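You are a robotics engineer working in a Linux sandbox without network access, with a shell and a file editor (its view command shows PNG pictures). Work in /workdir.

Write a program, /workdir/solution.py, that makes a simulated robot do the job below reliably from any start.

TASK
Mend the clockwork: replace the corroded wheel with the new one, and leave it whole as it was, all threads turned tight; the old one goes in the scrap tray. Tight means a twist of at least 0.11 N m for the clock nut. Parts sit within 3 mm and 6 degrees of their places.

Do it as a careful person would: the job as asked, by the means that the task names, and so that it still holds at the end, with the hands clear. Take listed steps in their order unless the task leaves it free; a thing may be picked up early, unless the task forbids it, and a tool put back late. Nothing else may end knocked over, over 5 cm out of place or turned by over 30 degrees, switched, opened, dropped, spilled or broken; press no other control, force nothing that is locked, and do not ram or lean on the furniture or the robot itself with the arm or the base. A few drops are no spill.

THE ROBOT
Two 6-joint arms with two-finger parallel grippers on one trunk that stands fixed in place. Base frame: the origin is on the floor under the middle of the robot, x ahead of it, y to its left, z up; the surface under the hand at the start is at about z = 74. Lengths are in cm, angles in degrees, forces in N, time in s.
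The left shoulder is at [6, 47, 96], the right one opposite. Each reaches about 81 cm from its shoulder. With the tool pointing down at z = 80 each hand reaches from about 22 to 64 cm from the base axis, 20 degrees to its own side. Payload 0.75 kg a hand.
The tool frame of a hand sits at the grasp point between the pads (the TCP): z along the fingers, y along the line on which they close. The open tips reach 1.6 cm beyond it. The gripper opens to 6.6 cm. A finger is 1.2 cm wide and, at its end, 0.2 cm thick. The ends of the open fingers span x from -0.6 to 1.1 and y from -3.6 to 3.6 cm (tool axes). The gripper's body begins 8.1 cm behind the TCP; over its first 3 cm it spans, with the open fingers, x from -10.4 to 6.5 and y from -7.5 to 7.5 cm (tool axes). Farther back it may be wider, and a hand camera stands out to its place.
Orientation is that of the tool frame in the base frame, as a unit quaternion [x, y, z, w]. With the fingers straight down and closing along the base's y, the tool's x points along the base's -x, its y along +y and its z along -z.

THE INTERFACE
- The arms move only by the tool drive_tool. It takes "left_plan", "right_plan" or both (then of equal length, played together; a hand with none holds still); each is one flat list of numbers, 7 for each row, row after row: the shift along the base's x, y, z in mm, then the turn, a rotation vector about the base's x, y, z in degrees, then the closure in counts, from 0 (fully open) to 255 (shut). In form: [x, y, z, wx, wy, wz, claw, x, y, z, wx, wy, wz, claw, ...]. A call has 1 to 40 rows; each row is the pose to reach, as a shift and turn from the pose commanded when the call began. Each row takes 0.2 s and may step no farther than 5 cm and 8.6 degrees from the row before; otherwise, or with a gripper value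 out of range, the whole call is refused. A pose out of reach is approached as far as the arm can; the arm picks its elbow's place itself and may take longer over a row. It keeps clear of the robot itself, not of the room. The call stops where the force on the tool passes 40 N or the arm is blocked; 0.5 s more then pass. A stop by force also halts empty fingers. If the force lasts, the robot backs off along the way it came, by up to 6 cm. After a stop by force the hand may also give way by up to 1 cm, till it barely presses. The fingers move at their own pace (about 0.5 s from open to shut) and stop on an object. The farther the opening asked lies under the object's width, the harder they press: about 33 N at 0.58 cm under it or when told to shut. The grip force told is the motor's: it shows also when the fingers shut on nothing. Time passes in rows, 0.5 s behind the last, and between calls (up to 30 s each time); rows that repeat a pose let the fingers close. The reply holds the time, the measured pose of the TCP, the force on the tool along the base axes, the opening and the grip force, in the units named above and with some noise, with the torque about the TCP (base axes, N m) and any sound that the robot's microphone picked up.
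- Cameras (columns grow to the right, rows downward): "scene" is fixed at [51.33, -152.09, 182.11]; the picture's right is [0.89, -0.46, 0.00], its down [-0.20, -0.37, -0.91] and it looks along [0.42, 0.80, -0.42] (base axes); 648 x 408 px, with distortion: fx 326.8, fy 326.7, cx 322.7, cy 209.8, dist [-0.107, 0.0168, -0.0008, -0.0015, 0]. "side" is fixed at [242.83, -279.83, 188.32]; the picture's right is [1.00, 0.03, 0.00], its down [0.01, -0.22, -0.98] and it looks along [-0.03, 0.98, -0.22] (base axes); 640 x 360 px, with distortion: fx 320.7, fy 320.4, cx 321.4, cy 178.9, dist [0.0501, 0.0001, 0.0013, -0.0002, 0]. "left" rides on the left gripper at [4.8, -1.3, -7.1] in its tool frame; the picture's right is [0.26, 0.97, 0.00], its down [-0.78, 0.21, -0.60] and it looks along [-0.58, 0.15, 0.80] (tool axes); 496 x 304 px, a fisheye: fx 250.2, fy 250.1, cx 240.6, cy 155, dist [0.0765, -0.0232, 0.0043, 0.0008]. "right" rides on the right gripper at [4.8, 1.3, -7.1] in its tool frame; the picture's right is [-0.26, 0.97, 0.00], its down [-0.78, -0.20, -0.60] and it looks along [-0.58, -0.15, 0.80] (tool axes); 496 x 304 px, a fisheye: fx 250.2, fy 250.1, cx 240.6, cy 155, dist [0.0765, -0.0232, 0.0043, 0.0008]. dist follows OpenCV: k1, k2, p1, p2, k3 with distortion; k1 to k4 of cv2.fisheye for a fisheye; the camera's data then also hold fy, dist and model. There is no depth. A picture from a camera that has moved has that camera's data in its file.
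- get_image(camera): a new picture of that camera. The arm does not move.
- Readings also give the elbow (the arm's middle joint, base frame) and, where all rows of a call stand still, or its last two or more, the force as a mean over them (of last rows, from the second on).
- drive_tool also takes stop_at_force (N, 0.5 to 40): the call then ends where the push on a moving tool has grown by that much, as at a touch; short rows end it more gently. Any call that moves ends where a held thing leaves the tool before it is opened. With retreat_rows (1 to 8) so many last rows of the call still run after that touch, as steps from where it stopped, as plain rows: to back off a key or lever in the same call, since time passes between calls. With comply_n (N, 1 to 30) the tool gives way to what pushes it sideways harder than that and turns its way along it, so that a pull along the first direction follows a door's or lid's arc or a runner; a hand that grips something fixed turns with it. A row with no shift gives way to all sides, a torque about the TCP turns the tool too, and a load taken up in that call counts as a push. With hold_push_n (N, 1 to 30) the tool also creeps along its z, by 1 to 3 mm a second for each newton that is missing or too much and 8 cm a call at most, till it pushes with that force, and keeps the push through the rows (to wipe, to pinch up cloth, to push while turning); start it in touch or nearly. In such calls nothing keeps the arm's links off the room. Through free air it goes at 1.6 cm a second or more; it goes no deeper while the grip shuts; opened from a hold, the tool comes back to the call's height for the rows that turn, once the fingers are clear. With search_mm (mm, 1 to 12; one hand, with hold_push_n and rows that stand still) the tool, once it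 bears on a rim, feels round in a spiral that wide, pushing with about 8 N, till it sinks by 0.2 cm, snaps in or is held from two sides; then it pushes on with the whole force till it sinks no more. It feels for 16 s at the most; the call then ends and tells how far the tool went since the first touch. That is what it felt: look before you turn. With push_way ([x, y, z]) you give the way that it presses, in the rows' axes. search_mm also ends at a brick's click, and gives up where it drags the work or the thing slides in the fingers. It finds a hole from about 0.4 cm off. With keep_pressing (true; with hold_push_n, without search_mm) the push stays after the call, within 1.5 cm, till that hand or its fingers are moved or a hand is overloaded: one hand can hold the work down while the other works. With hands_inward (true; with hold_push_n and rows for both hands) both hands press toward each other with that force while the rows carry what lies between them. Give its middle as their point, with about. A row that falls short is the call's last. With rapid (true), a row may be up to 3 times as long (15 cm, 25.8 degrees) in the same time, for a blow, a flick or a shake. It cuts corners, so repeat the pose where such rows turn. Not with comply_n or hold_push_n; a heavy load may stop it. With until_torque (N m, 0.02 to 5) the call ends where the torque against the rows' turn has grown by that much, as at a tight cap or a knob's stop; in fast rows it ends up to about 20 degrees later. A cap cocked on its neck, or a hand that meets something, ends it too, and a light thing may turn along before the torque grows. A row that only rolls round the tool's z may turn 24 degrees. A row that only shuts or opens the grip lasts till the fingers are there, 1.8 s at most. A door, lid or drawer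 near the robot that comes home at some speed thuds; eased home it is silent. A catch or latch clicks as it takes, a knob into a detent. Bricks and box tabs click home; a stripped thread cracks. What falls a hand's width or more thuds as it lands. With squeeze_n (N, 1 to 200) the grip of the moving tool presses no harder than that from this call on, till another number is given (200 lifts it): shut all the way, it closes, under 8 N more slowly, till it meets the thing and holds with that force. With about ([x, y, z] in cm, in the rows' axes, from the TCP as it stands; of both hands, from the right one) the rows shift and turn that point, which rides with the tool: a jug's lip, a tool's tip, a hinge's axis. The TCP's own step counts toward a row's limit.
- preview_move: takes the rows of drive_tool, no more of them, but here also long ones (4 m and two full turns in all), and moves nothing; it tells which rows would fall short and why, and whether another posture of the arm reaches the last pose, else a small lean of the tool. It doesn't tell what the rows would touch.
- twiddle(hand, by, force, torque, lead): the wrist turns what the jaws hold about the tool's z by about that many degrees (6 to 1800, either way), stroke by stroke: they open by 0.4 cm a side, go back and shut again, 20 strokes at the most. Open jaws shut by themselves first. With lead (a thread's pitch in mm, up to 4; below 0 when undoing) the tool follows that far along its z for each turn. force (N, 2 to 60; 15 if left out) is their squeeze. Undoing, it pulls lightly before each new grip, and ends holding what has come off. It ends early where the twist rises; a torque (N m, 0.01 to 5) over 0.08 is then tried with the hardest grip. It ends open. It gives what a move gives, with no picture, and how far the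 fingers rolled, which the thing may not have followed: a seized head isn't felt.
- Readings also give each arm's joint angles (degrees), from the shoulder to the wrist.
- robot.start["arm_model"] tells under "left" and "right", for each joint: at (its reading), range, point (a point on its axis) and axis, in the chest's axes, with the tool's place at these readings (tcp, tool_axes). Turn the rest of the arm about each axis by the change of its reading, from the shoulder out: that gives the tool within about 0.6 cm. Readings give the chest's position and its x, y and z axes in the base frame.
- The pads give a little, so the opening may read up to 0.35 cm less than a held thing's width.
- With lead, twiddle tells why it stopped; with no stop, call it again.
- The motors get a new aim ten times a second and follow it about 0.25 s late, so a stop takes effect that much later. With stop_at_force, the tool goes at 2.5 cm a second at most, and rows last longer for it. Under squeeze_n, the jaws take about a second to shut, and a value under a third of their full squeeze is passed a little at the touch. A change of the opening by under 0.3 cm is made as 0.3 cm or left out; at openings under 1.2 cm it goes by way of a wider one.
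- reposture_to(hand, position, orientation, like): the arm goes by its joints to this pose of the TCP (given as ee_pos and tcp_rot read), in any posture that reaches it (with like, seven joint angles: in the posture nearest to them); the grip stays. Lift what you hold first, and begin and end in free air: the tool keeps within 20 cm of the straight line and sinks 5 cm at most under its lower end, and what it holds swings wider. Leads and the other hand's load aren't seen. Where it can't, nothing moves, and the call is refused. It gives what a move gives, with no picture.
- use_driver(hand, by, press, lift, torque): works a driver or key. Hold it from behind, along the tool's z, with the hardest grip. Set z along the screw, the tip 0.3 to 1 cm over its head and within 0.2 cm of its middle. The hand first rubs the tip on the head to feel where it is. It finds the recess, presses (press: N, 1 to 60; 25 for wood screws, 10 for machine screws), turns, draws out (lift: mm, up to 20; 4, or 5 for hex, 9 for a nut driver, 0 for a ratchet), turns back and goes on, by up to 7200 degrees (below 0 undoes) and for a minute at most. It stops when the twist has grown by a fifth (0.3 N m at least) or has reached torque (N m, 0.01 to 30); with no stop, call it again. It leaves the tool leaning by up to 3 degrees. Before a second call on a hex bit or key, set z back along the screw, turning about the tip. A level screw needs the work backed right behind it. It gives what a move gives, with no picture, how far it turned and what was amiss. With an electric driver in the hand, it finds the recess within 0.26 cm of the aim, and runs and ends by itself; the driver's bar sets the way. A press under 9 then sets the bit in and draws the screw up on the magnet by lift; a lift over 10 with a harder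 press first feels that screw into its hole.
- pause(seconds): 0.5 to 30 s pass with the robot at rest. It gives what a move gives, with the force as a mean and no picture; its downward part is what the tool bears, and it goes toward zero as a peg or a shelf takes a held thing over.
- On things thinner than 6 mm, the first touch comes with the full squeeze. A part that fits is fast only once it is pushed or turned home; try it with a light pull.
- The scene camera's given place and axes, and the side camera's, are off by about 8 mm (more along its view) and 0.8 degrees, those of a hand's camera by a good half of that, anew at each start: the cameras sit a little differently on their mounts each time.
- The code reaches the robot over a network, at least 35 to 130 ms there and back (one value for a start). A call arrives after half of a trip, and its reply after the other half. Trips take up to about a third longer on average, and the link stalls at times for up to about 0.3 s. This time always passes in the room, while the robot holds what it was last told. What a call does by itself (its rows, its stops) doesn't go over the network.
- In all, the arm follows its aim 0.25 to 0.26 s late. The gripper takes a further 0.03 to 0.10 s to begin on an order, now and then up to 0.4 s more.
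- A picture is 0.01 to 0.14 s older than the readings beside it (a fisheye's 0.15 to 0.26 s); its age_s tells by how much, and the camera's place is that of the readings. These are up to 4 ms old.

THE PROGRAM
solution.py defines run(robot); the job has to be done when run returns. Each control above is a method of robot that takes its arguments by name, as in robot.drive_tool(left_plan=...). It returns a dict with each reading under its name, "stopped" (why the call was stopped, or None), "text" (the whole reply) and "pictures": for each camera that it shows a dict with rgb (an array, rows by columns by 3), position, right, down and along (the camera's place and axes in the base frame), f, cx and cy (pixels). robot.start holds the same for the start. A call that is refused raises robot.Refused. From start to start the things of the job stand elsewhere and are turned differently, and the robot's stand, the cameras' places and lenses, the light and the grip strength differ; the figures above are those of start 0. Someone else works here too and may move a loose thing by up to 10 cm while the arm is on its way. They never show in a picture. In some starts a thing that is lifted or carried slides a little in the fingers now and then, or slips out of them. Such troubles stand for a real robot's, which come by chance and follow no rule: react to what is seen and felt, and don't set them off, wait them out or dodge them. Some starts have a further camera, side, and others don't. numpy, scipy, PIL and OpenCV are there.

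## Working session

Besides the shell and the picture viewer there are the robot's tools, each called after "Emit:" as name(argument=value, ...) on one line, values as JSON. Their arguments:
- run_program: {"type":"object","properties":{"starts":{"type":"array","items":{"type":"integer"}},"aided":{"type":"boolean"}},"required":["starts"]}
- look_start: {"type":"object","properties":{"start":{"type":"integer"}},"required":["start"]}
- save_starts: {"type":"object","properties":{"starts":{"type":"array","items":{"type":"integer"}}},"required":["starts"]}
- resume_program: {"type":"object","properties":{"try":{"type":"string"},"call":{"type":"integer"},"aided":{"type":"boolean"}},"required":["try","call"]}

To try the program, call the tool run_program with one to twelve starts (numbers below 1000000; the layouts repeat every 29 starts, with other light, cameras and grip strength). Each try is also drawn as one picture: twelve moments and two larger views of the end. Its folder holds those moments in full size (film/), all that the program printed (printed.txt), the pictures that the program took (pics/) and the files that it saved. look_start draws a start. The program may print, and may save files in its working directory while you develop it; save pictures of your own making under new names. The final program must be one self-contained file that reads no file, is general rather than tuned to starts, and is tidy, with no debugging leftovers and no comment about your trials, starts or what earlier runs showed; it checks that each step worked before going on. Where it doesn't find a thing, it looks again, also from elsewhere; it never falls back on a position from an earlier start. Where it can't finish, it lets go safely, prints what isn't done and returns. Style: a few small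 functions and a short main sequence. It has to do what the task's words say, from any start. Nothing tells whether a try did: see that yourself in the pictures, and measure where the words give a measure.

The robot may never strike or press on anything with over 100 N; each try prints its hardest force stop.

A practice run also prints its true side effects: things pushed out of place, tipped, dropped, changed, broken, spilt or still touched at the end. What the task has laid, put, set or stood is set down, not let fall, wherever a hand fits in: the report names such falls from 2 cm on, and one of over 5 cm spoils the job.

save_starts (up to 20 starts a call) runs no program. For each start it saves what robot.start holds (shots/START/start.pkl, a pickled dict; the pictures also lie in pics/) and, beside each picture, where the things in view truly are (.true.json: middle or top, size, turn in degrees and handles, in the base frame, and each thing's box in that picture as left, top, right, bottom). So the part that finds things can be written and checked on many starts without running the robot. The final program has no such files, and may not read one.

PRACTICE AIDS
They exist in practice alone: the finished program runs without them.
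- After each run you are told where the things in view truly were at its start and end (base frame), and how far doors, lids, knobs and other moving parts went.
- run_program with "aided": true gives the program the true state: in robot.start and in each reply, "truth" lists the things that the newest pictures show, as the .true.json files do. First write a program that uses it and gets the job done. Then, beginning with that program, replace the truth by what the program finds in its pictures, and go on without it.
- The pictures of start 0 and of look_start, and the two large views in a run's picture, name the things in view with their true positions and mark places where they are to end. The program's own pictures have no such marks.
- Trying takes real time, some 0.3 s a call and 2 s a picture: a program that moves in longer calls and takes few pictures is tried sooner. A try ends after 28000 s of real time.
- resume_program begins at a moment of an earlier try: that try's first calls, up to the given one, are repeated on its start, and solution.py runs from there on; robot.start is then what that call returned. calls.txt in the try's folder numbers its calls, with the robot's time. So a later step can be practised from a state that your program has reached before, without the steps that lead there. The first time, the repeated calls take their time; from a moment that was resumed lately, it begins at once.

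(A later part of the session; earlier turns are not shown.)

```bash
cd /workdir && cat src/g_work.py && cat src/z_main.py
```

```text
# ---------------------------------------------------------------- the work

THREAD = 2250.0     # how far the nut turns from its first thread to tight

Hold = namedtuple('Hold', 'cost tool turned usual hits')


class Mender(Bench):
    """Takes parts off the clock and puts them on."""

    loose = 0.0                 # how far the nut is from tight, in degrees
    finished = frozenset()      # the parts of the front that are back in their places

    def seat(self, arm, part):
        """A part's pose on the clock; a round one is turned the way in which the hand gets at it."""
        seat = self.clock @ shift(*part.seat)
        if part.marks is not None:
            return seat
        ahead = arm.outward(seat[:3, 3]) - heading(seat)
        if any(part.seat[:2]):      # beside the arbor: face it, or face away from it
            ahead = min(bearing(part.seat), bearing(part.seat) - 180, key=lambda way: abs(wrap(way - ahead)))
        return seat @ turn(z=ahead)

    def pitch(self, arm, part):
        """How far the tool leans against a round part, so that this is level on the clock."""
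        return arm.pitch(part, self.seat(arm, part)) if part.marks is None else 0

    def hover(self, arm, part, height):
        """Hold the tool over a part's seat, its foot at this height, and look; gives the tool's pose at the seat."""
        for _ in range(3):
            grasp = arm.grasp(part, self.pitch(arm, part))
            self.travel(arm, shift(z=height - part.seat[2]) @ self.seat(arm, part) @ grasp)
            if self.see_clock(arm):
                return self.seat(arm, part) @ grasp
            self.find_clock(arm)
        raise Trouble('the clock does not show from close by')

    def handhold(self, arm, part, pitch):
        """The best way for an arm to take a loose part: with the grip for mounting it, if there is room for that."""
        place, hull, holds = self.table.places[part], gripper_hull(part.width + 1.6), []
        costs = self.table.awkwardness(arm, part, np.array([spot_of(place)]), beside=False)[0]
        for turned in part.grips:
            pose = place @ turn(z=turned)
            for extra in 0, 15, -15, -30:
                tool = pose @ arm.grasp(part, arm.pitch(part, pose, pitch) + extra)
                usual = not extra and (not turned or part.marks is None or part.on_side)
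                hits = sum((self.headroom(apply(tool, hull), margin, part) < -0.4).sum() for margin in (0, 0.3, 0.6))
                cost = costs[round(heading(pose) / 15)] + 3 * hits ** 0.7 + 8 * (not usual) + 90 * arm.strained(tool)
                holds.append(Hold(cost + tilt(tool @ DOWN) / 8 + abs(extra) / 12, tool, turned, usual, hits))
        return min(holds, key=lambda hold: hold.cost)

    def locate(self, arm, part, pitch=0):
        """Hover over a loose part and measure where it lies; gives the way to take it."""
        for _ in range(4):
            place, hold = self.table.places[part], self.handhold(arm, part, pitch)
            self.travel(arm, hold.tool @ shift(z=-4))
            score, pose = self.sight(arm.look(), part, place, 3, np.clip(part.radius / 12, 0.12, 0.25))
            self.table.places[part], tool = pose, pose @ inv(place) @ hold.tool
            if not score and lies_flat(place) and not part.upright:
                raise Lost(part, place)
            if norm(twist(hold.tool, tool)[:2]) < 1.5:
                return hold._replace(tool=tool)
        raise Trouble(f'the {part.name} does not show from close by')

    def take(self, arm, part, pitch):
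        """Lift a loose part; gives the hold."""
        hold, place = self.locate(arm, part, pitch), self.table.places[part]
        arm.grip(part.width + 1.6)
        arm.servo(hold.tool @ shift(z=-1), near=0.2)
        if part.height <= 1 and lies_flat(place):    # feel for the table, to hold a low part by its whole height
            arm.slide(shift(z=-1) @ hold.tool, force=4.5)
            arm.ease()
        else:
            arm.reach(hold.tool @ shift(z=0.4 * (part is DIAL)))
        if not arm.grab(part, place, hold.turned):
            raise Lost(part, place)
        if place[2, 3] < TABLE + 5:
            arm.move(shift(z=4.5) @ hold.tool)
        elif not arm.draw_up(11):       # on the clock it may be caught
            raise Lost(part, place)
        return hold

    def pick(self, arm, part, pitch=0):
        """Take a loose part with its usual grip; one that lies badly for that is laid anew first."""
        for _ in range(6):
            taker = min(self.arms, key=lambda other: self.handhold(other, part, pitch).cost + 60 * (other is not arm))
            hold = self.take(taker, part, pitch)
            if taker is arm and hold.usual and (part.upright or lies_flat(self.table.places[part])):
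                arm.look()
                return
            self.put(taker, self.table.free_place(part, {taker, arm}, hold.turned))
        raise Trouble(f'the {part.name} could not be taken')

    def put(self, arm, place):
        """Set the part in the fingers down; elsewhere on the table if something has come into its way."""
        part = arm.load
        for early in 1.6, 2.1, 2.1, 2.4:    # a part that touches early everywhere hangs low in the fingers
            place = place if part.marks is not None else self.table.facing(arm, part, place)
            goal = arm.reachable(place @ inv(arm.held), arm.held[:3, 3])
            self.travel(arm, shift(z=4.5) @ goal)
            arm.move(shift(z=1.8) @ goal)
            if arm.slide(shift(z=-0.7) @ goal, arm.held[:3, 3], part.touch, guided=9) < early:
                arm.let_go()
                self.table.places[part] = place
                return
            arm.move(shift(z=4.5) @ goal)
            self.table.wood &= abs(CELLS - spot_of(place)) > min(part.radius + part.blade, 4) + 2
            place = self.table.free_place(part, [arm])
        raise Trouble(f'the {part.name} could not be set down')

    def make_room(self):
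        """Keep a place for each part that comes off; the new wheel gives way if the dial fits nowhere else."""
        table, arms = self.table, [self.worker]
        if not table.kept:
            self.survey([TRAY, NEW_WHEEL])
        crowded = table.best_place(DIAL, arms)[1] > 25
        table.kept[DIAL] = table.free_place(DIAL, arms, but=[NEW_WHEEL] if crowded else [])
        if table.in_the_way(NEW_WHEEL):
            place = table.free_place(NEW_WHEEL, arms)
            self.put(self.carry(NEW_WHEEL, place), place)
        table.kept[OLD_WHEEL], _ = table.best_place(OLD_WHEEL, self.arms)    # for handing a wheel over
        for part in MINUTE_HAND, HOUR_HAND, NUT:
            table.kept[part] = table.free_place(part, arms)

    def stroke(self, angle, **options):
        """Grip the nut anew and turn it; tells whether its twist stopped that.

        A long stroke turns about the wrist's own axis, a short one holds the nut with the middle of the pads.
        """
        arm, centre = self.worker, PADS * (abs(angle) < 100)
        arm.load = None
        arm.grip(NUT.width + 1.4)
        arm.roll(-angle / 2 - arm.angles()[5])
        nut = self.clock @ shift(*NUT.seat) @ shift(z=np.interp(self.loose, (0, THREAD), (-0.5, 0)))
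        nut = nut @ turn(z=heading(arm.pose() @ DOWN) - heading(nut))
        arm.servo(nut @ shift(x=centre - PADS) @ arm.grasp(NUT), 0.12, 0.2, (centre, 0, 1))
        if not arm.grab(NUT, nut):
            raise Lost(NUT, nut)
        start = arm.angles()[5]
        arm.roll(angle / 2 - start, -0.5 * angle / THREAD, centre, **options)
        self.loose -= arm.angles()[5] - start
        return 'torque' in (arm.reply['stopped'] or '')

    def unscrew(self):
        """Undo the nut till a light pull brings it off."""
        arm = self.worker
        if self.loose > THREAD - 100 and self.lift_off(arm, NUT, 9):
            return True
        top = self.hover(arm, NUT, 13)
        for _ in range(14):
            self.stroke(-90 if self.loose < 80 else -2 * ROLL)
            here = arm.pose()
            if self.loose > THREAD - 100 or here[2, 3] > top[2, 3] + 0.5:
                if arm.slide(shift(z=2) @ here, force=9, guided=9) < 0.1:
                    return True
                arm.slide(here, guided=9)
        arm.let_go()
        return False

    def take_hold(self, arm, part):
        """Shut the fingers on a part at its seat; tells whether it is there."""
        goal = shift(z=-0.5 * (part is DIAL)) @ self.hover(arm, part, 13)
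        arm.grip(part.width + 1.5)
        arm.servo(shift(z=1) @ goal, near=0.15)
        arm.reach(goal)
        return arm.grab(part, self.seat(arm, part))

    def lift_off(self, arm, part, force):
        """Take hold of a part on the clock and draw it off; tells whether it came."""
        if self.take_hold(arm, part) and arm.draw_up(force):
            return True
        arm.let_go()
        return False

    def take_off(self, arm, part):
        forces = [11] * 8 if part is DIAL else (10, 20, 30)
        if not (self.unscrew() if part is NUT else any(self.lift_off(arm, part, force) for force in forces)):
            raise Trouble(f'the {part.name} does not come off')
        self.fitted.remove(part)

    def fetch(self, arm, part, pitch=0):
        if part in self.fitted:
            self.take_off(arm, part)
        elif arm.load is not part:
            self.pick(arm, part, pitch)

    def strip(self, but=None):
        """Take off all that lies over the small wheel and lay it on the table, the hour wheel inside the dial."""
        arm, table = self.worker, self.table
        for part in FRONT:
            if part in self.fitted or part is not but and table.in_the_way(part):
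                self.fetch(arm, part)
                self.put(arm, table.places[DIAL] if part is HOUR_WHEEL else table.free_place(part, [arm]))
                self.locate(arm, part)

    def aim(self, arm, rise, near):
        """Hold the load over its seat by so much; gives the tool's pose at the seat and the load's foot."""
        part, foot = arm.load, arm.held[:3, 3]
        goal = self.seat(arm, part) @ inv(arm.held)
        if norm(arm.error(shift(z=rise) @ goal)[:3]) > 1.5:
            self.travel(arm, shift(z=rise) @ goal)
        arm.servo(shift(z=rise) @ goal, near, 0.25, foot, 0.3 if part is DIAL else 1.5)
        return goal, foot

    def mount(self, arm):
        """Put the part in the fingers on its post."""
        part = arm.load
        for _ in range(8):
            self.aim(arm, 15 - part.seat[2], 0.3)
            if not self.see_clock(arm):
                self.find_clock(arm)
                continue
            self.aim(arm, part.entry + 0.8, 0.15)
            self.see_clock(arm)
            goal, foot = self.aim(arm, part.entry + 0.5, 0.07)
            for _ in range(2):
                left = arm.slide(shift(z=-0.3) @ goal, foot, part.touch, part.entry + 0.3)
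                if left < 0.75 or part in (DIAL, NUT):      # these two have no rim to feel round on
                    break
                arm.feel()
            self.see_clock(arm)
            rim = np.multiply(PINS, (1, 1, 0)) * (part is DIAL)
            gaps = apply(inv(self.seat(arm, part)) @ arm.pose() @ arm.held, rim) - rim
            if gaps[:, 2].max() < 0.45 and norm(gaps.mean(0)[:2]) < 0.45:
                arm.let_go()
                self.fitted.add(part)
                self.table.places.pop(part, None)
                return
            arm.slide(shift(z=part.entry + 0.8) @ goal, foot, 11, 9)
        raise Trouble(f'the {part.name} does not go on')

    def porter(self, wheel, *places):
        """The arm that best reaches a wheel at all these places (None: on its post), and the pitch it needs."""
        def pitch(arm):
            poses = [self.seat(arm, wheel) if at is None else self.table.facing(arm, wheel, at) for at in places]
            return max(arm.pitch(wheel, pose) for pose in poses)

        arm = min(self.worker, self.helper, key=pitch)
        return arm, pitch(arm)

    def carry(self, wheel, place):
        """Pick up a wheel that is bound for a place, with the arm that best reaches both; gives that arm."""
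        arm, pitch = self.porter(wheel, self.table.places[wheel], place)
        self.pick(arm, wheel, pitch)
        return arm

    def scrap(self):
        """Take the corroded wheel to the tray, from hand to hand by way of the table if need be."""
        places = self.table.places
        for count in range(5):
            self.see_tray()
            if OLD_WHEEL in self.fitted:
                arm, pitch = self.porter(OLD_WHEEL, None, places[TRAY])
                arm, place = (arm, None) if pitch <= 10 else (self.worker, self.table.free_place(OLD_WHEEL, self.arms))
                self.take_off(arm, OLD_WHEEL)
            elif count and (abs((inv(places[TRAY]) @ places[OLD_WHEEL])[:2, 3]) < (3.4, 2.4)).all():
                return
            else:
                arm, place = self.carry(OLD_WHEEL, places[TRAY]), None
            self.put(arm, places[TRAY] @ shift(z=0.4) if place is None else place)
            self.locate(arm, OLD_WHEEL)
        raise Trouble('the corroded wheel is not in the tray')

    def fit_wheel(self):
        """Bring the new wheel to its post, from hand to hand by way of the table if need be."""
        for relays in range(3):
            arm, pitch = self.porter(NEW_WHEEL, None, self.table.places.get(NEW_WHEEL))
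            if pitch <= 10 or relays == 2 or NEW_WHEEL in self.fitted:
                break
            arm, _ = self.porter(NEW_WHEEL, self.table.places[NEW_WHEEL])
            place = self.table.free_place(NEW_WHEEL, [arm] if self.pitch(arm, NEW_WHEEL) <= 10 else self.arms)
            self.put(self.carry(NEW_WHEEL, place), place)
        self.fetch(arm, NEW_WHEEL, pitch)
        self.mount(arm)

    def put_back(self, part):
        self.fetch(self.worker, part, self.pitch(self.worker, part))
        self.mount(self.worker)

    def press_home(self):
        """Press the hour hand onto its pipe with the fingertips, unless it has snapped on already."""
        arm = self.worker
        for _ in range(3):
            if arm.snapped:
                return
            self.hover(arm, HOUR_HAND, 14)
            top = self.seat(arm, HOUR_HAND) @ shift(z=HOUR_HAND.height + TIPS) @ DOWN
            arm.grip(1.35)
            arm.servo(shift(z=0.8) @ top, near=0.06)
            for force in 10, 17, 24, 30:
                left = arm.slide(shift(z=-1) @ top, force=force, guided=1.4)
                if arm.snapped:
                    break
            arm.move(shift(z=4) @ top)
            if arm.snapped or abs(left - 1) < 0.25:
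                return
        raise Trouble('the hour hand is not pressed home')

    def tighten(self):
        """Run the nut down and turn it tight; tells whether it went all the way down first."""
        for _ in range(12):
            if self.stroke(2 * ROLL, until_torque=0.07) or self.loose < 150:
                for torque in (0.13, 0.13, 0.12, 0.11) if self.loose < 800 else (0.13,):
                    if self.stroke(95, until_torque=torque):
                        return self.loose < 800
        return False

    def fit_nut(self):
        """Set the nut on and turn it tight; one that binds early or never takes is undone and set on again."""
        for _ in range(4):
            if NUT not in self.fitted:
                self.loose = THREAD
                self.put_back(NUT)
            tight = self.tighten()
            self.worker.let_go()
            if tight:
                return
            self.loose = THREAD
            self.take_off(self.worker, NUT)
        raise Trouble('the nut does not turn tight')

    def hand_angle(self, part):
        """How far a clock hand points past twelve."""
        arm, marks = self.worker, part.marks[part.marks[:, 0] > 4.6 * (part is MINUTE_HAND)]
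        arm.grip(6.6)
        for ahead, yaw in (0, 0), (3, -20), (3, 20), (0, 0):
            self.travel(arm, self.clock @ shift(ahead, 0, 17.5) @ turn(z=yaw) @ DOWN)
            view = self.see_clock(arm)
            if not view:
                self.find_clock(arm)
                continue
            pose, score = search([view], marks, self.seat(arm, part), 0, 0.13, np.arange(-30, 30, 0.5))
            pose, share = fit([(view, marks)], pose, pose, (0.01, 0.02, 0.02, 0.1, 0.5, 5), (3, 2, 2))
            if min(score, share) > 0.5:
                return wrap(heading(pose) - heading(self.clock))
        raise Trouble(f'the {part.name} does not show on the dial')

    def straighten(self, part, radius, width):
        """Bring a loose clock hand to twelve by closing the fingers round its blade; tells whether it is there."""
        arm = self.worker
        for near in 2.5, 2.5, 3, 4, 5:
            angle = self.hand_angle(part)
            if abs(angle) < near:
                return True
            goal = self.seat(arm, part) @ shift(x=radius, z=TIPS - 0.4) @ DOWN
            arm.grip(width + 2 + radius * abs(angle) / 28)
            self.travel(arm, shift(z=4) @ goal)
            arm.move(shift(z=1) @ goal)
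            arm.slide(goal)
            self.see_clock(arm)
            arm.servo(self.seat(arm, part) @ shift(x=radius, z=TIPS - 0.4) @ DOWN, near=0.07, level=0.2)
            arm.grip(width)
            arm.grip(3)
            arm.move(shift(z=4) @ goal)
        return False

    def fit_hour_hand(self):
        """Press the hour hand home at twelve; that fixes its turn, so one that is askew comes off again."""
        for near in 3.5, 3.5, 4, 5:
            self.put_back(HOUR_HAND)
            if not self.worker.snapped:
                self.straighten(HOUR_HAND, 4.2, 1.2)
            self.press_home()
            if abs(self.hand_angle(HOUR_HAND)) < near:
                return
        raise Trouble('the hour hand does not point to twelve')

    def rebuild(self):
        """Put the front back, from the lowest part up that is not in its place."""
        steps = {HOUR_HAND: self.fit_hour_hand, NUT: self.fit_nut}
        self.finished &= self.fitted
        for part in reversed(FRONT):
            if part not in self.finished:
                steps[part]() if part in steps else self.put_back(part)
                self.finished |= {part}

    def set_minute_hand(self):
        """Bring the minute hand, which the nut drags along, back to twelve."""
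        if not self.straighten(MINUTE_HAND, 6.6, 0.7):
            raise Trouble('the minute hand does not point to twelve')

    def tip_back(self, shape):
        """Take a toppled part and let it tip a quarter turn toward its foot on a bare place; gives that place."""
        arm = self.worker
        self.pick(arm, shape, 0 if shape.on_side else -35)
        place = self.table.free_place(shape, [arm])
        lean = turn(x=-48 * np.sign(arm.held[1, 1])) if shape.on_side else turn(x=-18 * arm.side) @ turn(y=-50)
        tool = lean @ DOWN @ shift(*-apply(arm.held, (0, 0, shape.height / 2)))

        def cost(goal):
            room = self.headroom(apply(goal, gripper_hull(3)), 2, shape).min()
            return abs(arm.course(goal)[1]).sum() / 100 + 9 * arm.strained(goal) - min(0, room)

        goal = min((place @ shift(z=1.4) @ turn(z=yaw) @ tool for yaw in range(0, 360, 15)), key=cost)
        for height in 3, 1, 0:
            self.travel(arm, shift(z=height) @ goal)
        arm.let_go()
        return place

    def recover(self, part, last):
        """Find a lost part, on its post or elsewhere, and see that it stands on its foot where a hand gets at it."""
        arm = self.worker
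        if part in TOPPLED and abs(spot_of(last) - spot_of(self.clock)) < 3:
            seated = self.take_hold(arm, part)
            arm.let_go()
            if seated:
                return self.fitted.add(part)
        for _ in range(8):
            shape = self.look_for(part, last)
            last = self.table.places.get(shape, last)
            if part in TOPPLED and HOUR_WHEEL in self.fitted and (not shape or self.handhold(arm, shape, 0).hits > 4):
                self.strip(but=part)
            elif not shape:
                raise Trouble(f'the {part.name} was not found')
            elif shape.upright:
                last = self.tip_back(shape)
            else:
                offset = twist(self.seat(arm, part), last)
                if norm(offset[:3]) < 0.6 and (part is not DIAL or norm(offset[3:]) < 4):
                    self.fitted.add(part)
                return
        raise Trouble(f'the {part.name} does not stay on its foot')

    def attempt(self, step):
        """Do a step; if a part gets lost in it, recover that and take the step up again."""
        lost = {}
        for _ in range(15):
            try:
                for part in reversed([*lost]):
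                    self.recover(part, lost[part])
                    del lost[part]
                return step(self)
            except Lost as loss:
                self.busy.let_go()
                self.fitted.discard(loss.part)
                self.table.places.pop(loss.part, None)
                lost[loss.part.upright or loss.part] = loss.pose
        raise Trouble('the parts keep getting lost')

    def withdraw(self):
        """Set down whatever is still in the fingers and draw both hands back."""
        for arm in self.arms:
            with suppress(Trouble, arm.robot.Refused):
                if arm.load:
                    self.put(arm, self.table.free_place(arm.load, [arm]))
            with suppress(Trouble, arm.robot.Refused):
                if arm is self.busy:
                    arm.let_go()
                    self.rest(arm)
STEPS = {'measure the arms': Mender.measure_arms,
         'make room on the table': Mender.make_room,
         'take off the nut, the hands, the dial and the hour wheel': Mender.strip,
         'put the corroded wheel in the tray': Mender.scrap,
         'fit the new wheel': Mender.fit_wheel,
         'put the front back and tighten the nut': Mender.rebuild,
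         'set the minute hand to twelve': Mender.set_minute_hand}


def run(robot):
    mender, left = Mender(robot), list(STEPS)
    try:
        for name, step in STEPS.items():
            mender.attempt(step)
            left.remove(name)
        print('The clock is mended.')
    except (Trouble, robot.Refused) as trouble:
        print(f'Stopped: {trouble}. Not done: {"; ".join(left)}.')
    mender.withdraw()
```

```bash
cd /workdir && cat x10.py | tail -80 | cut -c1-200; wc -l x10.py; cat build.sh; cat ed.py; ls runs | tail -20
```

```text
import sys; sys.path.insert(0,'/workdir')
from dev import *
def trial(b):
    a=b.worker
    def gap(tag):
        with contextlib.redirect_stdout(None):
            held=a.held; a.look(); g=twist(np.eye(4),inv(b.seat(a,DIAL))@a.pose()@a.held); h=twist(inv(held),inv(a.held)); a.held=held
        print('##',tag,'GAP',g,'inhand',h,'F',a.read('ft_force'),'T',a.read('wrist_torque'),tru('dial ring'))
    for sag in 4,6,8,2,10:
        b.take_hold(a,DIAL); gap(f'sag {sag} gripped')
        a.move(a.pose()@shift(z=1)@turn(x=-sag*a.side)@shift(z=-1)); gap('tilted'); start=a.pose()
        left=a.slide(shift(z=3.76)@start,force=11,guided=9); gap(f'left {left:.2f}')
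        if left<0.1: b.fitted.remove(DIAL); a.look(); b.mount(a)
        else: a.slide(start,guided=9); a.let_go()
def run(robot): staged(robot,stages=[('x',None)]*2+[('trial',trial)])
15 x10.py
#!/bin/sh
cd /workdir; python3 - <<'P'
import glob
open('job.py','w').write('\n\n'.join(open(f).read() for f in sorted(glob.glob('src/*.py'))))
P
import re
def path(f):
    if '/' not in f and f[1]=='_': f='/workdir/src/'+f
    return f if f.endswith('.py') else f+'.py'
def sub(f,a,b):
    f=path(f); s=open(f).read(); assert a in s,(f,a); open(f,'w').write(s.replace(a,b,1))
def redef(f,name,new):
    """replace a method or function"""
    f=path(f); s=open(f).read()
    m=re.search(r'^( *)def '+name+r'\(.*?(?=^\1(?:def |class |@)|^\S|\Z)',s,re.S|re.M); assert m,name
    tail=re.search(r'\n*$',m.group(0)).group(0)
    open(f,'w').write(s[:m.start()]+(new.strip('\n')+tail if new else '')+s[m.end():])
072_start140
072_start141
072_start142
072_start143
072_start144
073_start145
073_start146
073_start147
073_start148
073_start149
073_start150
073_start151
073_start152
073_start153
073_start154
073_start155
073_start156
074_start145
074_start153
075_start145
```

```bash
cd /workdir && cat src/a_geometry.py src/b_shapes.py
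```

```text
"""Mends the clockwork: strips the clock's front, swaps the corroded wheel and builds it all up again.

Poses are 4 x 4 matrices in cm and degrees. The clock's frame lies on the table under its middle, with x
toward twelve o'clock; a part's frame lies at its foot, with x toward twelve as well.
"""
from collections import namedtuple
from contextlib import suppress
from copy import copy
from dataclasses import dataclass, replace
from itertools import product

import cv2
import numpy as np
from numpy.linalg import inv, norm
from scipy.ndimage import binary_opening, distance_transform_edt, gaussian_filter1d, map_coordinates
from scipy.optimize import least_squares
from scipy.spatial.transform import Rotation

TABLE = 74.0        # height of the table
CARRY = 95.0        # height of the TCP at which any part clears the clock
TIPS = 1.6          # how far the fingertips reach beyond the TCP
PADS = 0.27         # where the middle of the pads lies along the tool's x


class Trouble(Exception):
    """A step did not work."""


class Lost(Trouble):
    """A part has left the fingers, or is not where it lay."""

    def __init__(self, part, pose):
        super().__init__(f'the {part.name} is lost')
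        self.part, self.pose = part, pose


# ---------------------------------------------------------------- geometry

def frame(rotation, position):
    pose = np.eye(4)
    pose[:3, :3], pose[:3, 3] = rotation, position
    return pose


def shift(x=0.0, y=0.0, z=0.0):
    return frame(np.eye(3), (x, y, z))


def turn(x=0.0, y=0.0, z=0.0):
    return frame(cv2.Rodrigues(np.radians([x, y, z]))[0], 0)


def apply(pose, points):
    return np.asarray(points, float) @ pose[:3, :3].T + pose[:3, 3]


def twist(start, end):
    """The shift and the rotation vector, in base axes, that lead from one pose to another."""
    rotation = Rotation.from_matrix(end[:3, :3] @ start[:3, :3].T)
    return np.r_[end[:3, 3] - start[:3, 3], rotation.as_rotvec(degrees=True)]


def bearing(vector):
    return np.degrees(np.arctan2(vector[1], vector[0]))


def heading(pose):
    return bearing(pose[:, 0])


def tilt(pose):
    return np.degrees(np.arccos(np.clip(pose[2, 2], -1, 1)))


def wrap(angle):
    return (angle + 180) % 360 - 180


def polar(radius, angle, z=0.0):
    return np.array([radius * np.cos(np.radians(angle)), radius * np.sin(np.radians(angle)), z])


def flat(position, yaw=0.0):
    """A pose that stands level on the table."""
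    return shift(position[0], position[1], TABLE) @ turn(z=yaw)


DOWN = turn(y=180)  # the tool pointing down, its camera looking ahead along x
# ---------------------------------------------------------------- what things look like
# An outline has one row for each piece of edge: its middle, its run, the colour that is stronger on its
# left, and how much lower it shows when its outer side faces the camera (nan: it does not show then).

LIGHT, WHITE, COOL, BLUED = np.ones(3) / 3, np.array([0, 0, 1.0]), np.array([-1.0, 0, 1]), np.array([-0.9, -0.3, 0.5])
BRASS, GREEN, GREY = np.array([0, 1, -1.15]), np.array([-1.0, 1, 0]), np.array([-1.8, 0, 1.4])
PINS = [polar(8.6, angle, 10.1) for angle in (0, 125, 235)]     # the tops of the pins that hold the dial


def chain(corners, colour, drop=0.0):
    corners = np.asarray(corners, float)
    runs = np.diff(corners, axis=0)
    return np.c_[corners[:-1] + runs / 2, runs, np.tile([*colour, drop], (len(runs), 1))]


def line(start, end, colour, count, drop=0.0):
    return chain(np.linspace(start, end, count + 1), colour, drop)


def ring(radius, z, colour, count, drop=0.0, centre=(0, 0, 0), arc=(0, 360)):
    radius /= np.cos(np.radians(arc[1] - arc[0]) / count / 2)
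    return chain([polar(radius, angle, z) + centre for angle in np.linspace(*arc, count + 1)], colour, drop)


def box(x, y, z, colour, count, drop=0.0):
    corners = [(x, -y, z), (x, y, z), (-x, y, z), (-x, -y, z), (x, -y, z)]
    return np.vstack([line(a, b, colour, count, drop) for a, b in zip(corners, corners[1:])])


def moved(outline, pose):
    return np.c_[apply(pose, outline[:, :3]), outline[:, 3:6] @ pose[:3, :3].T, outline[:, 6:]]


def bar(start, end, z, count, angle=0.0, colour=BLUED):
    """Both sides of a dark bar along a radius; start and end are (radius, half width)."""
    (r0, w0), (r1, w1) = start, end
    sides = line((r0, -w0, z), (r1, -w1, z), colour, count), line((r1, w1, z), (r0, w0, z), colour, count)
    return moved(np.vstack(sides), turn(z=angle))


def stump(radius, start, end, z, count):
    """The flanks and the far end of a brass cylinder that lies along y."""
    arch = chain([(x, end, z + rise) for x, rise, _ in (polar(radius, angle) for angle in range(30, 151, 24))], BRASS)
    arch[:, 9] = 2 * (arch[:, 2] - z)
    return np.vstack([line((radius, start, z), (radius, end, z), BRASS, count), arch,
                      line((-radius, end, z), (-radius, start, z), BRASS, count)])


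def dial_marks():
    """The flanks of the numerals and the three eyes: what tells how the dial is turned."""
    marks = []
    for hour, numeral in enumerate('XII I II III IIII V VI VII VIII IX X XI'.split()):
        half = sum(0.14 if letter == 'I' else 0.35 for letter in numeral) - 0.06
        flanks = bar((5.6, half), (6.9, half), 0.9, 3, -30 * hour, -LIGHT)
        marks.append(flanks[np.repeat([numeral[-1] == 'I', numeral[0] == 'I'], 3)])
    for angle in map(bearing, PINS):
        marks.append(ring(0.74, 0.75, BRASS, 10, 0.75, polar(8.6, angle), (angle - 100, angle + 100)))
    return np.vstack(marks)


def finger_edges(width, side):
    """The edges of the two fingers, in the tool's frame; the near finger hides its own when nearly shut."""
    edges = []
    for sign in (1, -1):
        tip = np.array([-0.324, sign * (width / 2 + 0.004), TIPS])
        back = tip + (0.983, sign * 0.183, 0)
        front = np.array([-2.19, sign * 0.604, -6])
        flank = np.array([0.78, sign * 1.78, -4])
        runs = [(back + flank, back + 0.03 * flank, 24)]
        if sign == side or width > 3.2:
            runs += [(tip + 0.03 * front, tip + front, 30), (tip + (0.7, 0, 0), tip + (0.19, 0, 0), 8)]
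        edges += [line(*(a, b)[::sign], GREY, count) for a, b, count in runs]
    return np.vstack(edges)


def finger_hull(width, sign):
    """Points all over a finger, in the tool's frame."""
    slices = [*np.linspace((TIPS, -0.35, 0.66, 0, 0.2), (-3, -2, 1.6, 0.46, 2.25), 7),
              (-4.6, -2.6, 2.4, 0.6, 3), (-6.3, -2, 2.6, 0.7, 3.4)]
    return [(x, sign * (width / 2 + y), z) for z, *xs, y0, y1 in slices for x in np.linspace(*xs, 4) for y in (y0, y1)]


def underside(count):
    """A grid of points under the gripper's body and its camera, in the tool's frame."""
    return [(x, y, -8.1 + 0.6 * max(0, x - 3) * (abs(y) < 4))
            for x in np.linspace(-10.4, 6.5, count) for y in np.linspace(-7.5, 7.5, count)]


def gripper_hull(width):
    return finger_hull(width, 1) + finger_hull(width, -1) + underside(13)


@dataclass(eq=False)
class Part:
    name: str
    outline: np.ndarray
    solid: list                 # upright cylinders that fill it: x, y, top, radius
    radius: float
    height: float
    seat: tuple = None          # its foot on the clock
    entry: float = 0.0          # how far over the seat it meets its post
    tips: float = 0.0           # how far over its foot the fingertips hold it
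    width: float = 0.0          # its width in the grip
    marks: np.ndarray = None    # the outline that tells how it is turned
    blade: float = 0.0          # the length of a clock hand
    touch: float = 4.5          # the force, in N, by which it is felt to bear on something
    slant: float = 0.0          # how far it may rest tilted after a fall
    grips: tuple = tuple(range(0, 360, 15))     # by how much the grip may be turned
    upright: 'Part' = None      # of a part that has toppled: the same on its foot
    on_side: bool = False       # whether it lies on its side rather than its head


def hand_solid(radius, length):
    return [(0, 0, 1, radius)] + [(x, 0, 0.2, 0.5) for x in np.linspace(1.5, length - 0.5, 7)]


def small_wheel(name, colour):
    outline = np.vstack([ring(3.08, 0.3, colour, 40, 0.3), ring(0.24, 1.7, -LIGHT, 10)])
    return Part(name, outline, [(0, 0, 0.3, 3.1), (0, 0, 1.7, 0.85)], 3.1, 1.7, (-2.97, 2.97, 6.8), 1.9, 0.6, 1.5,
                slant=28)


def toppled(part):
    """The nut or a clock hand on its head, and on its side with its foot toward y."""
    radius = part.radius
    body = stump(radius, 0, 0.52, radius, 2)
    on_head = replace(part, slant=0, upright=part)
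    on_side = replace(on_head, outline=np.vstack([body, moved(body, turn(z=180))]), solid=[(0, 0, 2 * radius, radius)],
                      height=2 * radius, tips=0.6, width=part.height, grips=(0, 180), on_side=True)
    if not part.blade:
        on_head.outline = np.vstack([ring(radius, 1.1, BRASS, 28, 1.1), part.outline[28:]])
        head, collar = np.delete(on_side.outline, [3, 4, 5], 0), stump(0.65, 0.55, 0.97, radius, 1)
        on_side.outline = on_side.marks = np.vstack([head, collar])
        return [on_head, on_side]
    on_head.marks, on_head.grips = moved(part.marks, shift(z=0.83)), (0, 30, 150, 180, 210, 330)
    edge = moved(bar((1.4, 0.12), (part.marks[:, 0].max(), 0.12), 0, 8), turn(y=6))
    return [on_head] + [replace(on_side, marks=moved(edge, shift(0, 0.41, radius) @ turn(z=way)), blade=blade)
                        for way, blade in ((0, part.blade), (180, -part.blade))]


NEW_WHEEL, OLD_WHEEL = small_wheel('new wheel', BRASS), small_wheel('corroded wheel', GREEN)
HOUR_WHEEL = Part('hour wheel', np.vstack([ring(3.3, 0.4, BRASS, 40, 0.4), ring(0.42, 3.6, -LIGHT, 10)]),
                  [(0, 0, 0.4, 3.3), (0, 0, 3.6, 0.75)], 3.3, 3.6, (0, 0, 7.5), 6.1, 1.9, 1.45, slant=28)
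DIAL = Part('dial ring', np.vstack([ring(7.75, 0.9, WHITE, 90), ring(5.1, 0.9, -WHITE, 60)]),
            [(*polar(6.45, angle, 0.9), 1.6) for angle in range(0, 360, 15)] + [(*pin[:2], 0.8, 0.75) for pin in PINS],
            9.3, 0.9, (0, 0, 8.8), 1.3, 0.05, 3.0, dial_marks(), touch=7, slant=28)
HOUR_HAND = Part('hour hand', np.vstack([ring(1.03, 1, BRASS, 28, 0.95), ring(0.63, 1, -LIGHT, 14)]),
                 hand_solid(1.03, 5.8), 1.05, 1, (0, 0, 10.2), 3.4, 0.35, 2.0,
                 np.vstack([bar((1.4, 0.175), (3.6, 0.175), 0.17, 6), bar((4.25, 0.51), (5.1, 0.17), 0.17, 4)]), 5.8)
MINUTE_HAND = Part('minute hand', np.vstack([ring(0.845, 1, BRASS, 28, 1), box(0.28, 0.28, 1, -LIGHT, 2)]),
                   hand_solid(0.85, 7.5), 0.85, 1, (0, 0, 11.3), 2.3, 0.35, 1.66,
                   np.vstack([bar((1.3, 0.2), (6.3, 0.14), 0.17, 12), bar((6.7, 0.28), (7.3, 0.07), 0.17, 3)]), 7.5)
NUT = Part('clock nut', np.vstack([ring(1.05, 1.5, BRASS, 28, 1.15), ring(0.25, 1.5, -LIGHT, 10)]),
           [(0, 0, 1.5, 1.05)], 1.05, 1.5, (0, 0, 12.8), 0.8, 0.45, 2.05, slant=46)
FRONT = NUT, MINUTE_HAND, HOUR_HAND, DIAL, HOUR_WHEEL     # what lies over the corroded wheel, from the top down
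TOPPLED = {part: toppled(part) for part in (NUT, MINUTE_HAND, HOUR_HAND)}
RIM = box(6.5, 5.5, 2.4, COOL, 6, 2.4)
TRAY = Part('scrap tray', RIM, [(*point, 1) for point in RIM[:, :3]], 8.5, 2.4)
POSTS = [(0, 0, 13.6, 0.4), (*NEW_WHEEL.seat[:2], 8.6, 0.25)] + [(*pin, 0.5) for pin in PINS]
PLATE = np.vstack([box(9.62, 9.62, 6.48, COOL, 30)]
                  + [ring(0.375, 6.65, LIGHT, 10, centre=polar(11.77, angle)) for angle in range(45, 360, 90)])
```

```bash
cd /workdir && cat src/f_bench.py
```

```text
# ---------------------------------------------------------------- finding things

# Places of the tool for measuring an arm against the clock: ahead, to the left and up from it, and turned by.
FAR_VIEWS = ((-10, 0, 26, 0), (-17, 0, 19, 0), (-12, 10, 22, -35), (-12, -10, 22, 35))
NEAR_VIEWS = ((-3, 0, 20, -70), (-3, 0, 20, 70), (-3, 0, 20, 0))
MIDDLE = shift(z=9)
LEVELS = (0, 1.5, 3, 5, 6.6, 7.8, 9.7, 11.5)  # the heights at which a fallen part is looked for
HAUNTS = np.array([0, -14, 19j, -19j, -10 + 32j, -10 - 32j, 10])    # and where, from the clock
# Where each hand looks over its half of the table, in a first round and in a second.
LOOKOUTS = ((45, 33), (28, 14), (28, 35)), ((40, 14), (36, 26), (38, 48))


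def unshaded(outline, eye, radius, z):
    """The part of an outline that a level disc about the z axis does not hide from the eye."""
    points = outline[:, :3]
    crossing = points + (eye - points) * (z - points[:, 2:]) / (eye[2] - points[:, 2:])
    return outline[norm(crossing[:, :2], axis=1) > radius]


def shapes(part):
    return [part, *TOPPLED.get(part, ())]


def levelled(clock):
    return flat(apply(clock @ MIDDLE, (0, 0, 0)), heading(clock))


def raised(pose, height=CARRY):
    return shift(z=max(0, height - pose[2, 3])) @ pose


class Bench:
    """The two arms and all that they have seen of the table."""

    def __init__(self, robot):
        self.arms = [Arm(robot, 'left'), Arm(robot, 'right')]
        self.clock, self.fitted = np.eye(4), {*FRONT, OLD_WHEEL}    # where the clock is, and the parts on it
        self.sightings, self.table, self.busy = [], Table(), None
        self.worker, self.helper = self.arms

    def headroom(self, points, margin, but=None):
        """How far points are over whatever stands within a margin of them, one part left out."""
        bodies = [(self.clock, POSTS)] + [(self.clock @ shift(*part.seat), part.solid) for part in self.fitted - {but}]
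        bodies += [(pose, part.solid) for part, pose in self.table.places.items() if part not in {but, *self.fitted}]
        side = abs(apply(inv(self.clock), points)[:, :2]).max(1) - margin
        tops = TABLE + np.select([side < 9.6, side < 11.5], [6.5, 2])
        for pose, solid in bodies:
            for *top, radius in solid:
                x, y, z = apply(pose, top)
                tops = np.maximum(tops, z * (norm(points[:, :2] - (x, y), axis=1) < radius + margin))
        return points[:, 2] - tops

    def lowest(self, arm, pose):
        """The least height at which the tool and its load clear the clock and whatever lies on the table."""
        load = [polar(radius, angle) + (x, y, 0) for x, y, _, radius in arm.load.solid for angle in range(0, 360, 30)]
        points = apply(pose, np.vstack([apply(arm.held, load), BODY]))
        return pose[2, 3] - min(self.headroom(points, 2.2, arm.load).min() - 1.2, points[:, 2].min() - TABLE - 4.2)

    def low_way(self, arm, goal):
        """The corners of a way on which a load is carried no higher than need be."""
        (start, way), here = arm.course(goal), arm.pose()
        poses = [frame(arm.kinematics(start + arm.offsets + t * way)[0][:3, :3], (here + t * (goal - here))[:3, 3])
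                 for t in np.linspace(0, 1, 40)]
        heights = np.array([self.lowest(arm, pose) for pose in poses])
        heights = np.minimum(np.maximum.accumulate(heights), np.maximum.accumulate(heights[::-1])[::-1])
        corners = cv2.approxPolyDP(np.float32(list(enumerate(heights))), 0.5, False)[:, 0]
        return [shift(z=height - poses[int(k)][2, 3]) @ poses[int(k)] for k, height in corners]

    def travel(self, arm, goal):
        """Go to a pose, over all that is in the way if it is far, with the other arm drawn back."""
        if self.busy not in (arm, None):
            self.rest(self.busy)
        self.busy = arm
        for _ in range(2):
            way, corners = arm.error(goal), []
            if norm(way[:2]) > 3 or norm(way[3:]) > 25:
                corners = self.low_way(arm, goal) if arm.load else [raised(arm.pose()), raised(goal)]
            ahead = (pose for pose in corners if norm(arm.error(pose) / (1, 1, 1, 5, 5, 5)) > 0.6)
            if all(map(arm.move, ahead)) and arm.move(goal):
                return
            away = polar(4, bearing((arm.pose() - self.clock)[:, 3]))   # it may be caught on the clock
            arm.move(shift(*away) @ arm.pose())
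        raise Trouble(f'the {arm.name} arm was stopped on its way')

    def overlook(self, arm, x, y):
        self.travel(arm, flat((x, y * arm.side)) @ shift(z=28) @ DOWN)
        if arm.claw and not arm.load:
            arm.grip(6.6)

    def rest(self, arm):
        self.overlook(arm, 28, 35)
        self.busy = None

    def clock_outline(self, view):
        if HOUR_WHEEL not in self.fitted:
            return PLATE
        if DIAL not in self.fitted:
            return np.vstack([PLATE, moved(HOUR_WHEEL.outline[:40], shift(*HOUR_WHEEL.seat))])
        eye = apply(inv(self.clock), view.eye[:3, 3])
        plate = unshaded(unshaded(PLATE, eye, 8.3, 9.7), eye, 8.3, 8.8)
        return np.vstack([plate, moved(np.vstack([DIAL.outline, DIAL.marks]), shift(*DIAL.seat))])

    def find_clock(self, arm):
        """Look for the clock from above: by its dial, or by its plate while the dial is off."""
        face, marks = moved(DIAL.outline, shift(*DIAL.seat)), moved(DIAL.marks, shift(*DIAL.seat))
        for place in (36, 4), (30, -6), (40, 20), (28, 14):
            self.overlook(arm, *place)
            view = arm.look()
            around = flat(view.tool[:3, 3] + (8, 0, 0), heading(self.clock))
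            if DIAL in self.fitted:
                clock, _ = search([view], face[::4], around, 22, 0.5)
                clock, _ = fit([(view, face)], clock, clock @ MIDDLE, (2, 2, 2, 3, 3, 0.01), (10, 8, 5, 3, 2))
                clock, score = search([view], np.vstack([PLATE[:120:3], marks]), clock, 0, 0.2, range(360))
            else:
                clock, score = search([view], PLATE[::3], around, 22, 0.5, range(-42, 43, 3))
            if score > 0.5:
                self.clock = self.table.clock = levelled(clock)
                return
        raise Trouble('the clock was not found')

    def calibrate(self, arm, viewpoints):
        """Look at the clock from several places; fit its place and all joint offsets to what is seen."""
        for ahead, left, up, yaw in viewpoints:
            middle = self.clock[:3, 3]
            short = max(0, norm((middle - arm.shoulder)[:2]) - 58)
            lean = np.degrees(np.arctan2(short, up))
            place = flat(middle, arm.outward(middle)) @ shift(ahead - short, left, up)
            self.travel(arm, place @ turn(y=-lean) @ turn(z=yaw) @ DOWN)
            view = arm.look()
            outline = self.clock_outline(view)
            clock, _ = search([view], outline[::5], self.clock, 6, 0.4, (-6, -3, 0, 3, 6))
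            clock, share = fit([(view, outline)], clock, clock @ MIDDLE, (2, 2, 2, 4, 4, 4), (10, 8, 5, 3, 2, 2))
            if share > 0.5:
                self.sightings.append((arm, arm.angles(), arm.reading(), inv(view.tool) @ clock @ MIDDLE))
                self.adjust()
        if sum(sighting[0] is arm for sighting in self.sightings) < 2:
            raise Trouble(f'the {arm.name} hand does not see the clock')

    def adjust(self):
        def misses(guess):
            middle, offsets = flat(guess, guess[2]) @ MIDDLE, dict(zip(self.arms, guess[3:].reshape(2, 6)))
            errors = [twist(middle, arm.corrected(angles, reading, offsets[arm]) @ seen)
                      for arm, angles, reading, seen in self.sightings]
            return np.r_[np.ravel(np.divide(errors, (0.07, 0.07, 0.07, 0.25, 0.25, 0.2))), guess[3:] / 2]

        guess = np.r_[self.clock[:2, 3], heading(self.clock), self.arms[0].offsets, self.arms[1].offsets]
        guess = least_squares(misses, guess, loss='soft_l1').x
        self.clock = flat(guess, guess[2])
        self.arms[0].offsets, self.arms[1].offsets = guess[3:].reshape(2, 6)

    def measure_camera(self, arm):
        for least, y, yaw in (0.7, 20, 0), (0.68, 30, 70), (0.65, 30, -70), (0.6, 20, 140), (0.5, 20, 0):
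            self.travel(arm, flat((33, y * arm.side), -yaw * arm.side) @ shift(z=28) @ DOWN)
            if arm.measure_mount(least):
                return
        raise Trouble(f'the {arm.name} camera does not show its fingers')

    def measure_arms(self):
        """Calibrate both arms on the clock and give the work to the one that reaches it better."""
        for arm in self.arms:
            self.rest(arm)
        for arm in self.arms:
            self.measure_camera(arm)
            if not self.sightings:
                self.find_clock(arm)
            self.calibrate(arm, FAR_VIEWS)
        self.worker, self.helper = sorted(self.arms, key=lambda arm: norm(self.clock[:3, 3] - arm.shoulder))
        self.calibrate(self.worker, NEAR_VIEWS)
        self.table.clock = self.clock

    def see_clock(self, arm):
        """Measure the load and the clock from where the hand is; gives the view, if the clock is where it was."""
        view, before, doubt = arm.look(), levelled(self.clock), (0.5, 0.5, 0.1, 0.15, 0.15, 0.3)
        clock, share = fit([(view, self.clock_outline(view))], before, before @ MIDDLE, doubt)
        if share > 0.5:
            self.clock = clock
            return view

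    def vacant(self, part):
        """A test for places: whether a part can lie there, or something else stands there already."""
        def test(points):
            on_post = part.radius > 2 and norm((points - apply(self.clock, part.seat))[:, :2], axis=1) < 1
            return (self.headroom(points, min(0.6 * part.radius, 1.5), part) > -0.7) | on_post

        return test if part.radius < 4 else None

    def sight(self, view, part, around, span, step):
        """Search a view for a loose thing; gives how well it matches, and its pose."""
        yaws = range(0, 180, 15) if part is TRAY else (0,)
        pose, score = search([view], part.outline, around, span, step, yaws, self.vacant(part))
        if score < (0.88 if part is TRAY else 0.7):
            return 0, around
        doubt = 1, 1, 0.01 if part is TRAY else 0.1 * min(part.radius, 3), 0.2, 0.2, 10
        pose, share = settle([view], part, pose, pose, doubt, np.arange(0, 360, 0.75))
        return (score, pose) if share > 0.5 or part is TRAY else (0, around)

    def circle(self, around, back, height):
        """Views of a place from three sides, from as near this height over it as there is room for."""
        arm, views = self.nearest(around), []
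        for yaw in 90, 0, -90:
            pose = shift(*around) @ turn(z=arm.outward(around) + yaw) @ shift(x=-back, z=height) @ DOWN
            hull = apply(arm.reachable(pose), gripper_hull(6.6))
            hemmed_in = distance_to(self.table.standing(), hull @ (1, 1j, 0)).min() < 1
            self.travel(arm, raised(pose) if hemmed_in else shift(z=max(0, 3 - self.headroom(hull, 2).min())) @ pose)
            arm.grip(6.6)
            views.append(arm.look())
        return views

    def sightlines(self, views, shape, height):
        """The ways to see a shape at this height: as it shows or gilded, without what the clock's plate hides."""
        if height < TABLE + 4:
            views = [view.without(apply(self.clock, PLATE[:, :3])) for view in views]
        gilded = [view.gilded() for view in views]
        return [gilded] if shape.on_side else [views, gilded] if shape in (NEW_WHEEL, HOUR_WHEEL) else [views]

    def matches(self, views, shape, around, span, levels):
        """The likeliest poses of one shape of a part, near a place and at these levels over it, with their scores."""
        wide, vacant = shape.radius > 2, self.vacant(shape)
        yaws = range(0, 180 if shape.blade else 360, 20) if shape.on_side else (0,)
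        leans = [np.eye(4)] + [turn(*polar(shape.slant, way)) for way in range(0, 360, 45) if shape.slant]
        sketch, step = shape.outline[::len(shape.outline) // 60 + 1], np.clip(shape.radius / 4, 0.3, 0.9)
        guesses = [(seen, *search(seen, sketch, shift(*around) @ shift(z=z) @ lean, span, step, yaws, vacant))
                   for z in levels for seen in self.sightlines(views, shape, around[2] + z) for lean in leans]
        outline = shape.outline if wide or shape.marks is None else np.vstack([shape.outline, shape.marks])
        for seen, guess, _ in sorted(guesses, key=lambda found: -found[2])[:24 if wide else 8]:
            pose, share = settle(seen, shape, guess, guess, (1, 1, 1, 10, 10, 10), range(360),
                                 (12, 8, 6) * wide + (4, 3, 2, 2), 0.18 if wide else 0.3)
            yield share * search(seen, outline, pose, 0, 0.15, allowed=vacant)[1], shape, pose

    def hunt(self, views, part, around, span, levels):
        """The best match for a part, upright, tilted or toppled: its score, shape and pose."""
        finds = [found for shape in shapes(part) for found in self.matches(views, shape, around, span, levels)]
        return max(finds, key=lambda found: found[0])

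    def survey(self, parts):
        """Look over the whole table for where it is bare and where these things lie."""
        scores = dict.fromkeys(parts, 0)
        for lookouts in LOOKOUTS:
            for arm, place in product((self.worker, self.helper), lookouts):
                self.overlook(arm, *place)
                view = arm.look()
                self.table.wood |= wood_cells(view, self.clock)
                for part in parts:
                    step = np.clip(part.radius / 6, 0.25, 1)
                    score, pose = self.sight(view, part, flat(view.tool[:3, 3] + (14, 0, 0)), 26, step)
                    if score > scores[part]:
                        scores[part], self.table.places[part] = score, pose
            if all(scores.values()):
                return
        raise Trouble(f'the {min(scores, key=scores.get).name} was not found')

    def nearest(self, position):
        return min(self.arms, key=lambda arm: norm(position - arm.shoulder))

    def look_for(self, part, last):
        """Look for a part round where it was last, then round the clock; gives the shape in which it lies there."""
        for shape in shapes(part):
            self.table.places.pop(shape, None)
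        for around in points_at([spot_of(last), *spot_of(self.clock) + HAUNTS]):
            score, _, pose = self.hunt(self.circle(around, 7, CARRY - TABLE), part, around, 14, LEVELS)
            if score < 0.18:
                continue
            views = self.circle(pose[:3, 3], 0, 5 + part.radius)
            score, shape, pose = self.hunt(views, part, pose[:3, 3], 2, np.linspace(-1.4, 1.4, 8))
            if score > (0.18 if part is DIAL else 0.35):
                level = pose[2, 3] < TABLE + 0.9 and tilt(pose) * part.radius < 15
                self.table.places[shape] = flat(pose[:3, 3], heading(pose)) if level else pose
                return shape

    def see_tray(self):
        tray = self.table.places[TRAY]
        arm = self.nearest(tray[:3, 3])
        self.travel(arm, flat(tray[:2, 3], arm.outward(tray[:2, 3])) @ shift(x=-8, z=24) @ DOWN)
        arm.grip(6.6)
        score, self.table.places[TRAY] = self.sight(arm.look(), TRAY, tray, 12, 0.75)
        if not score:
            self.survey([TRAY])
```

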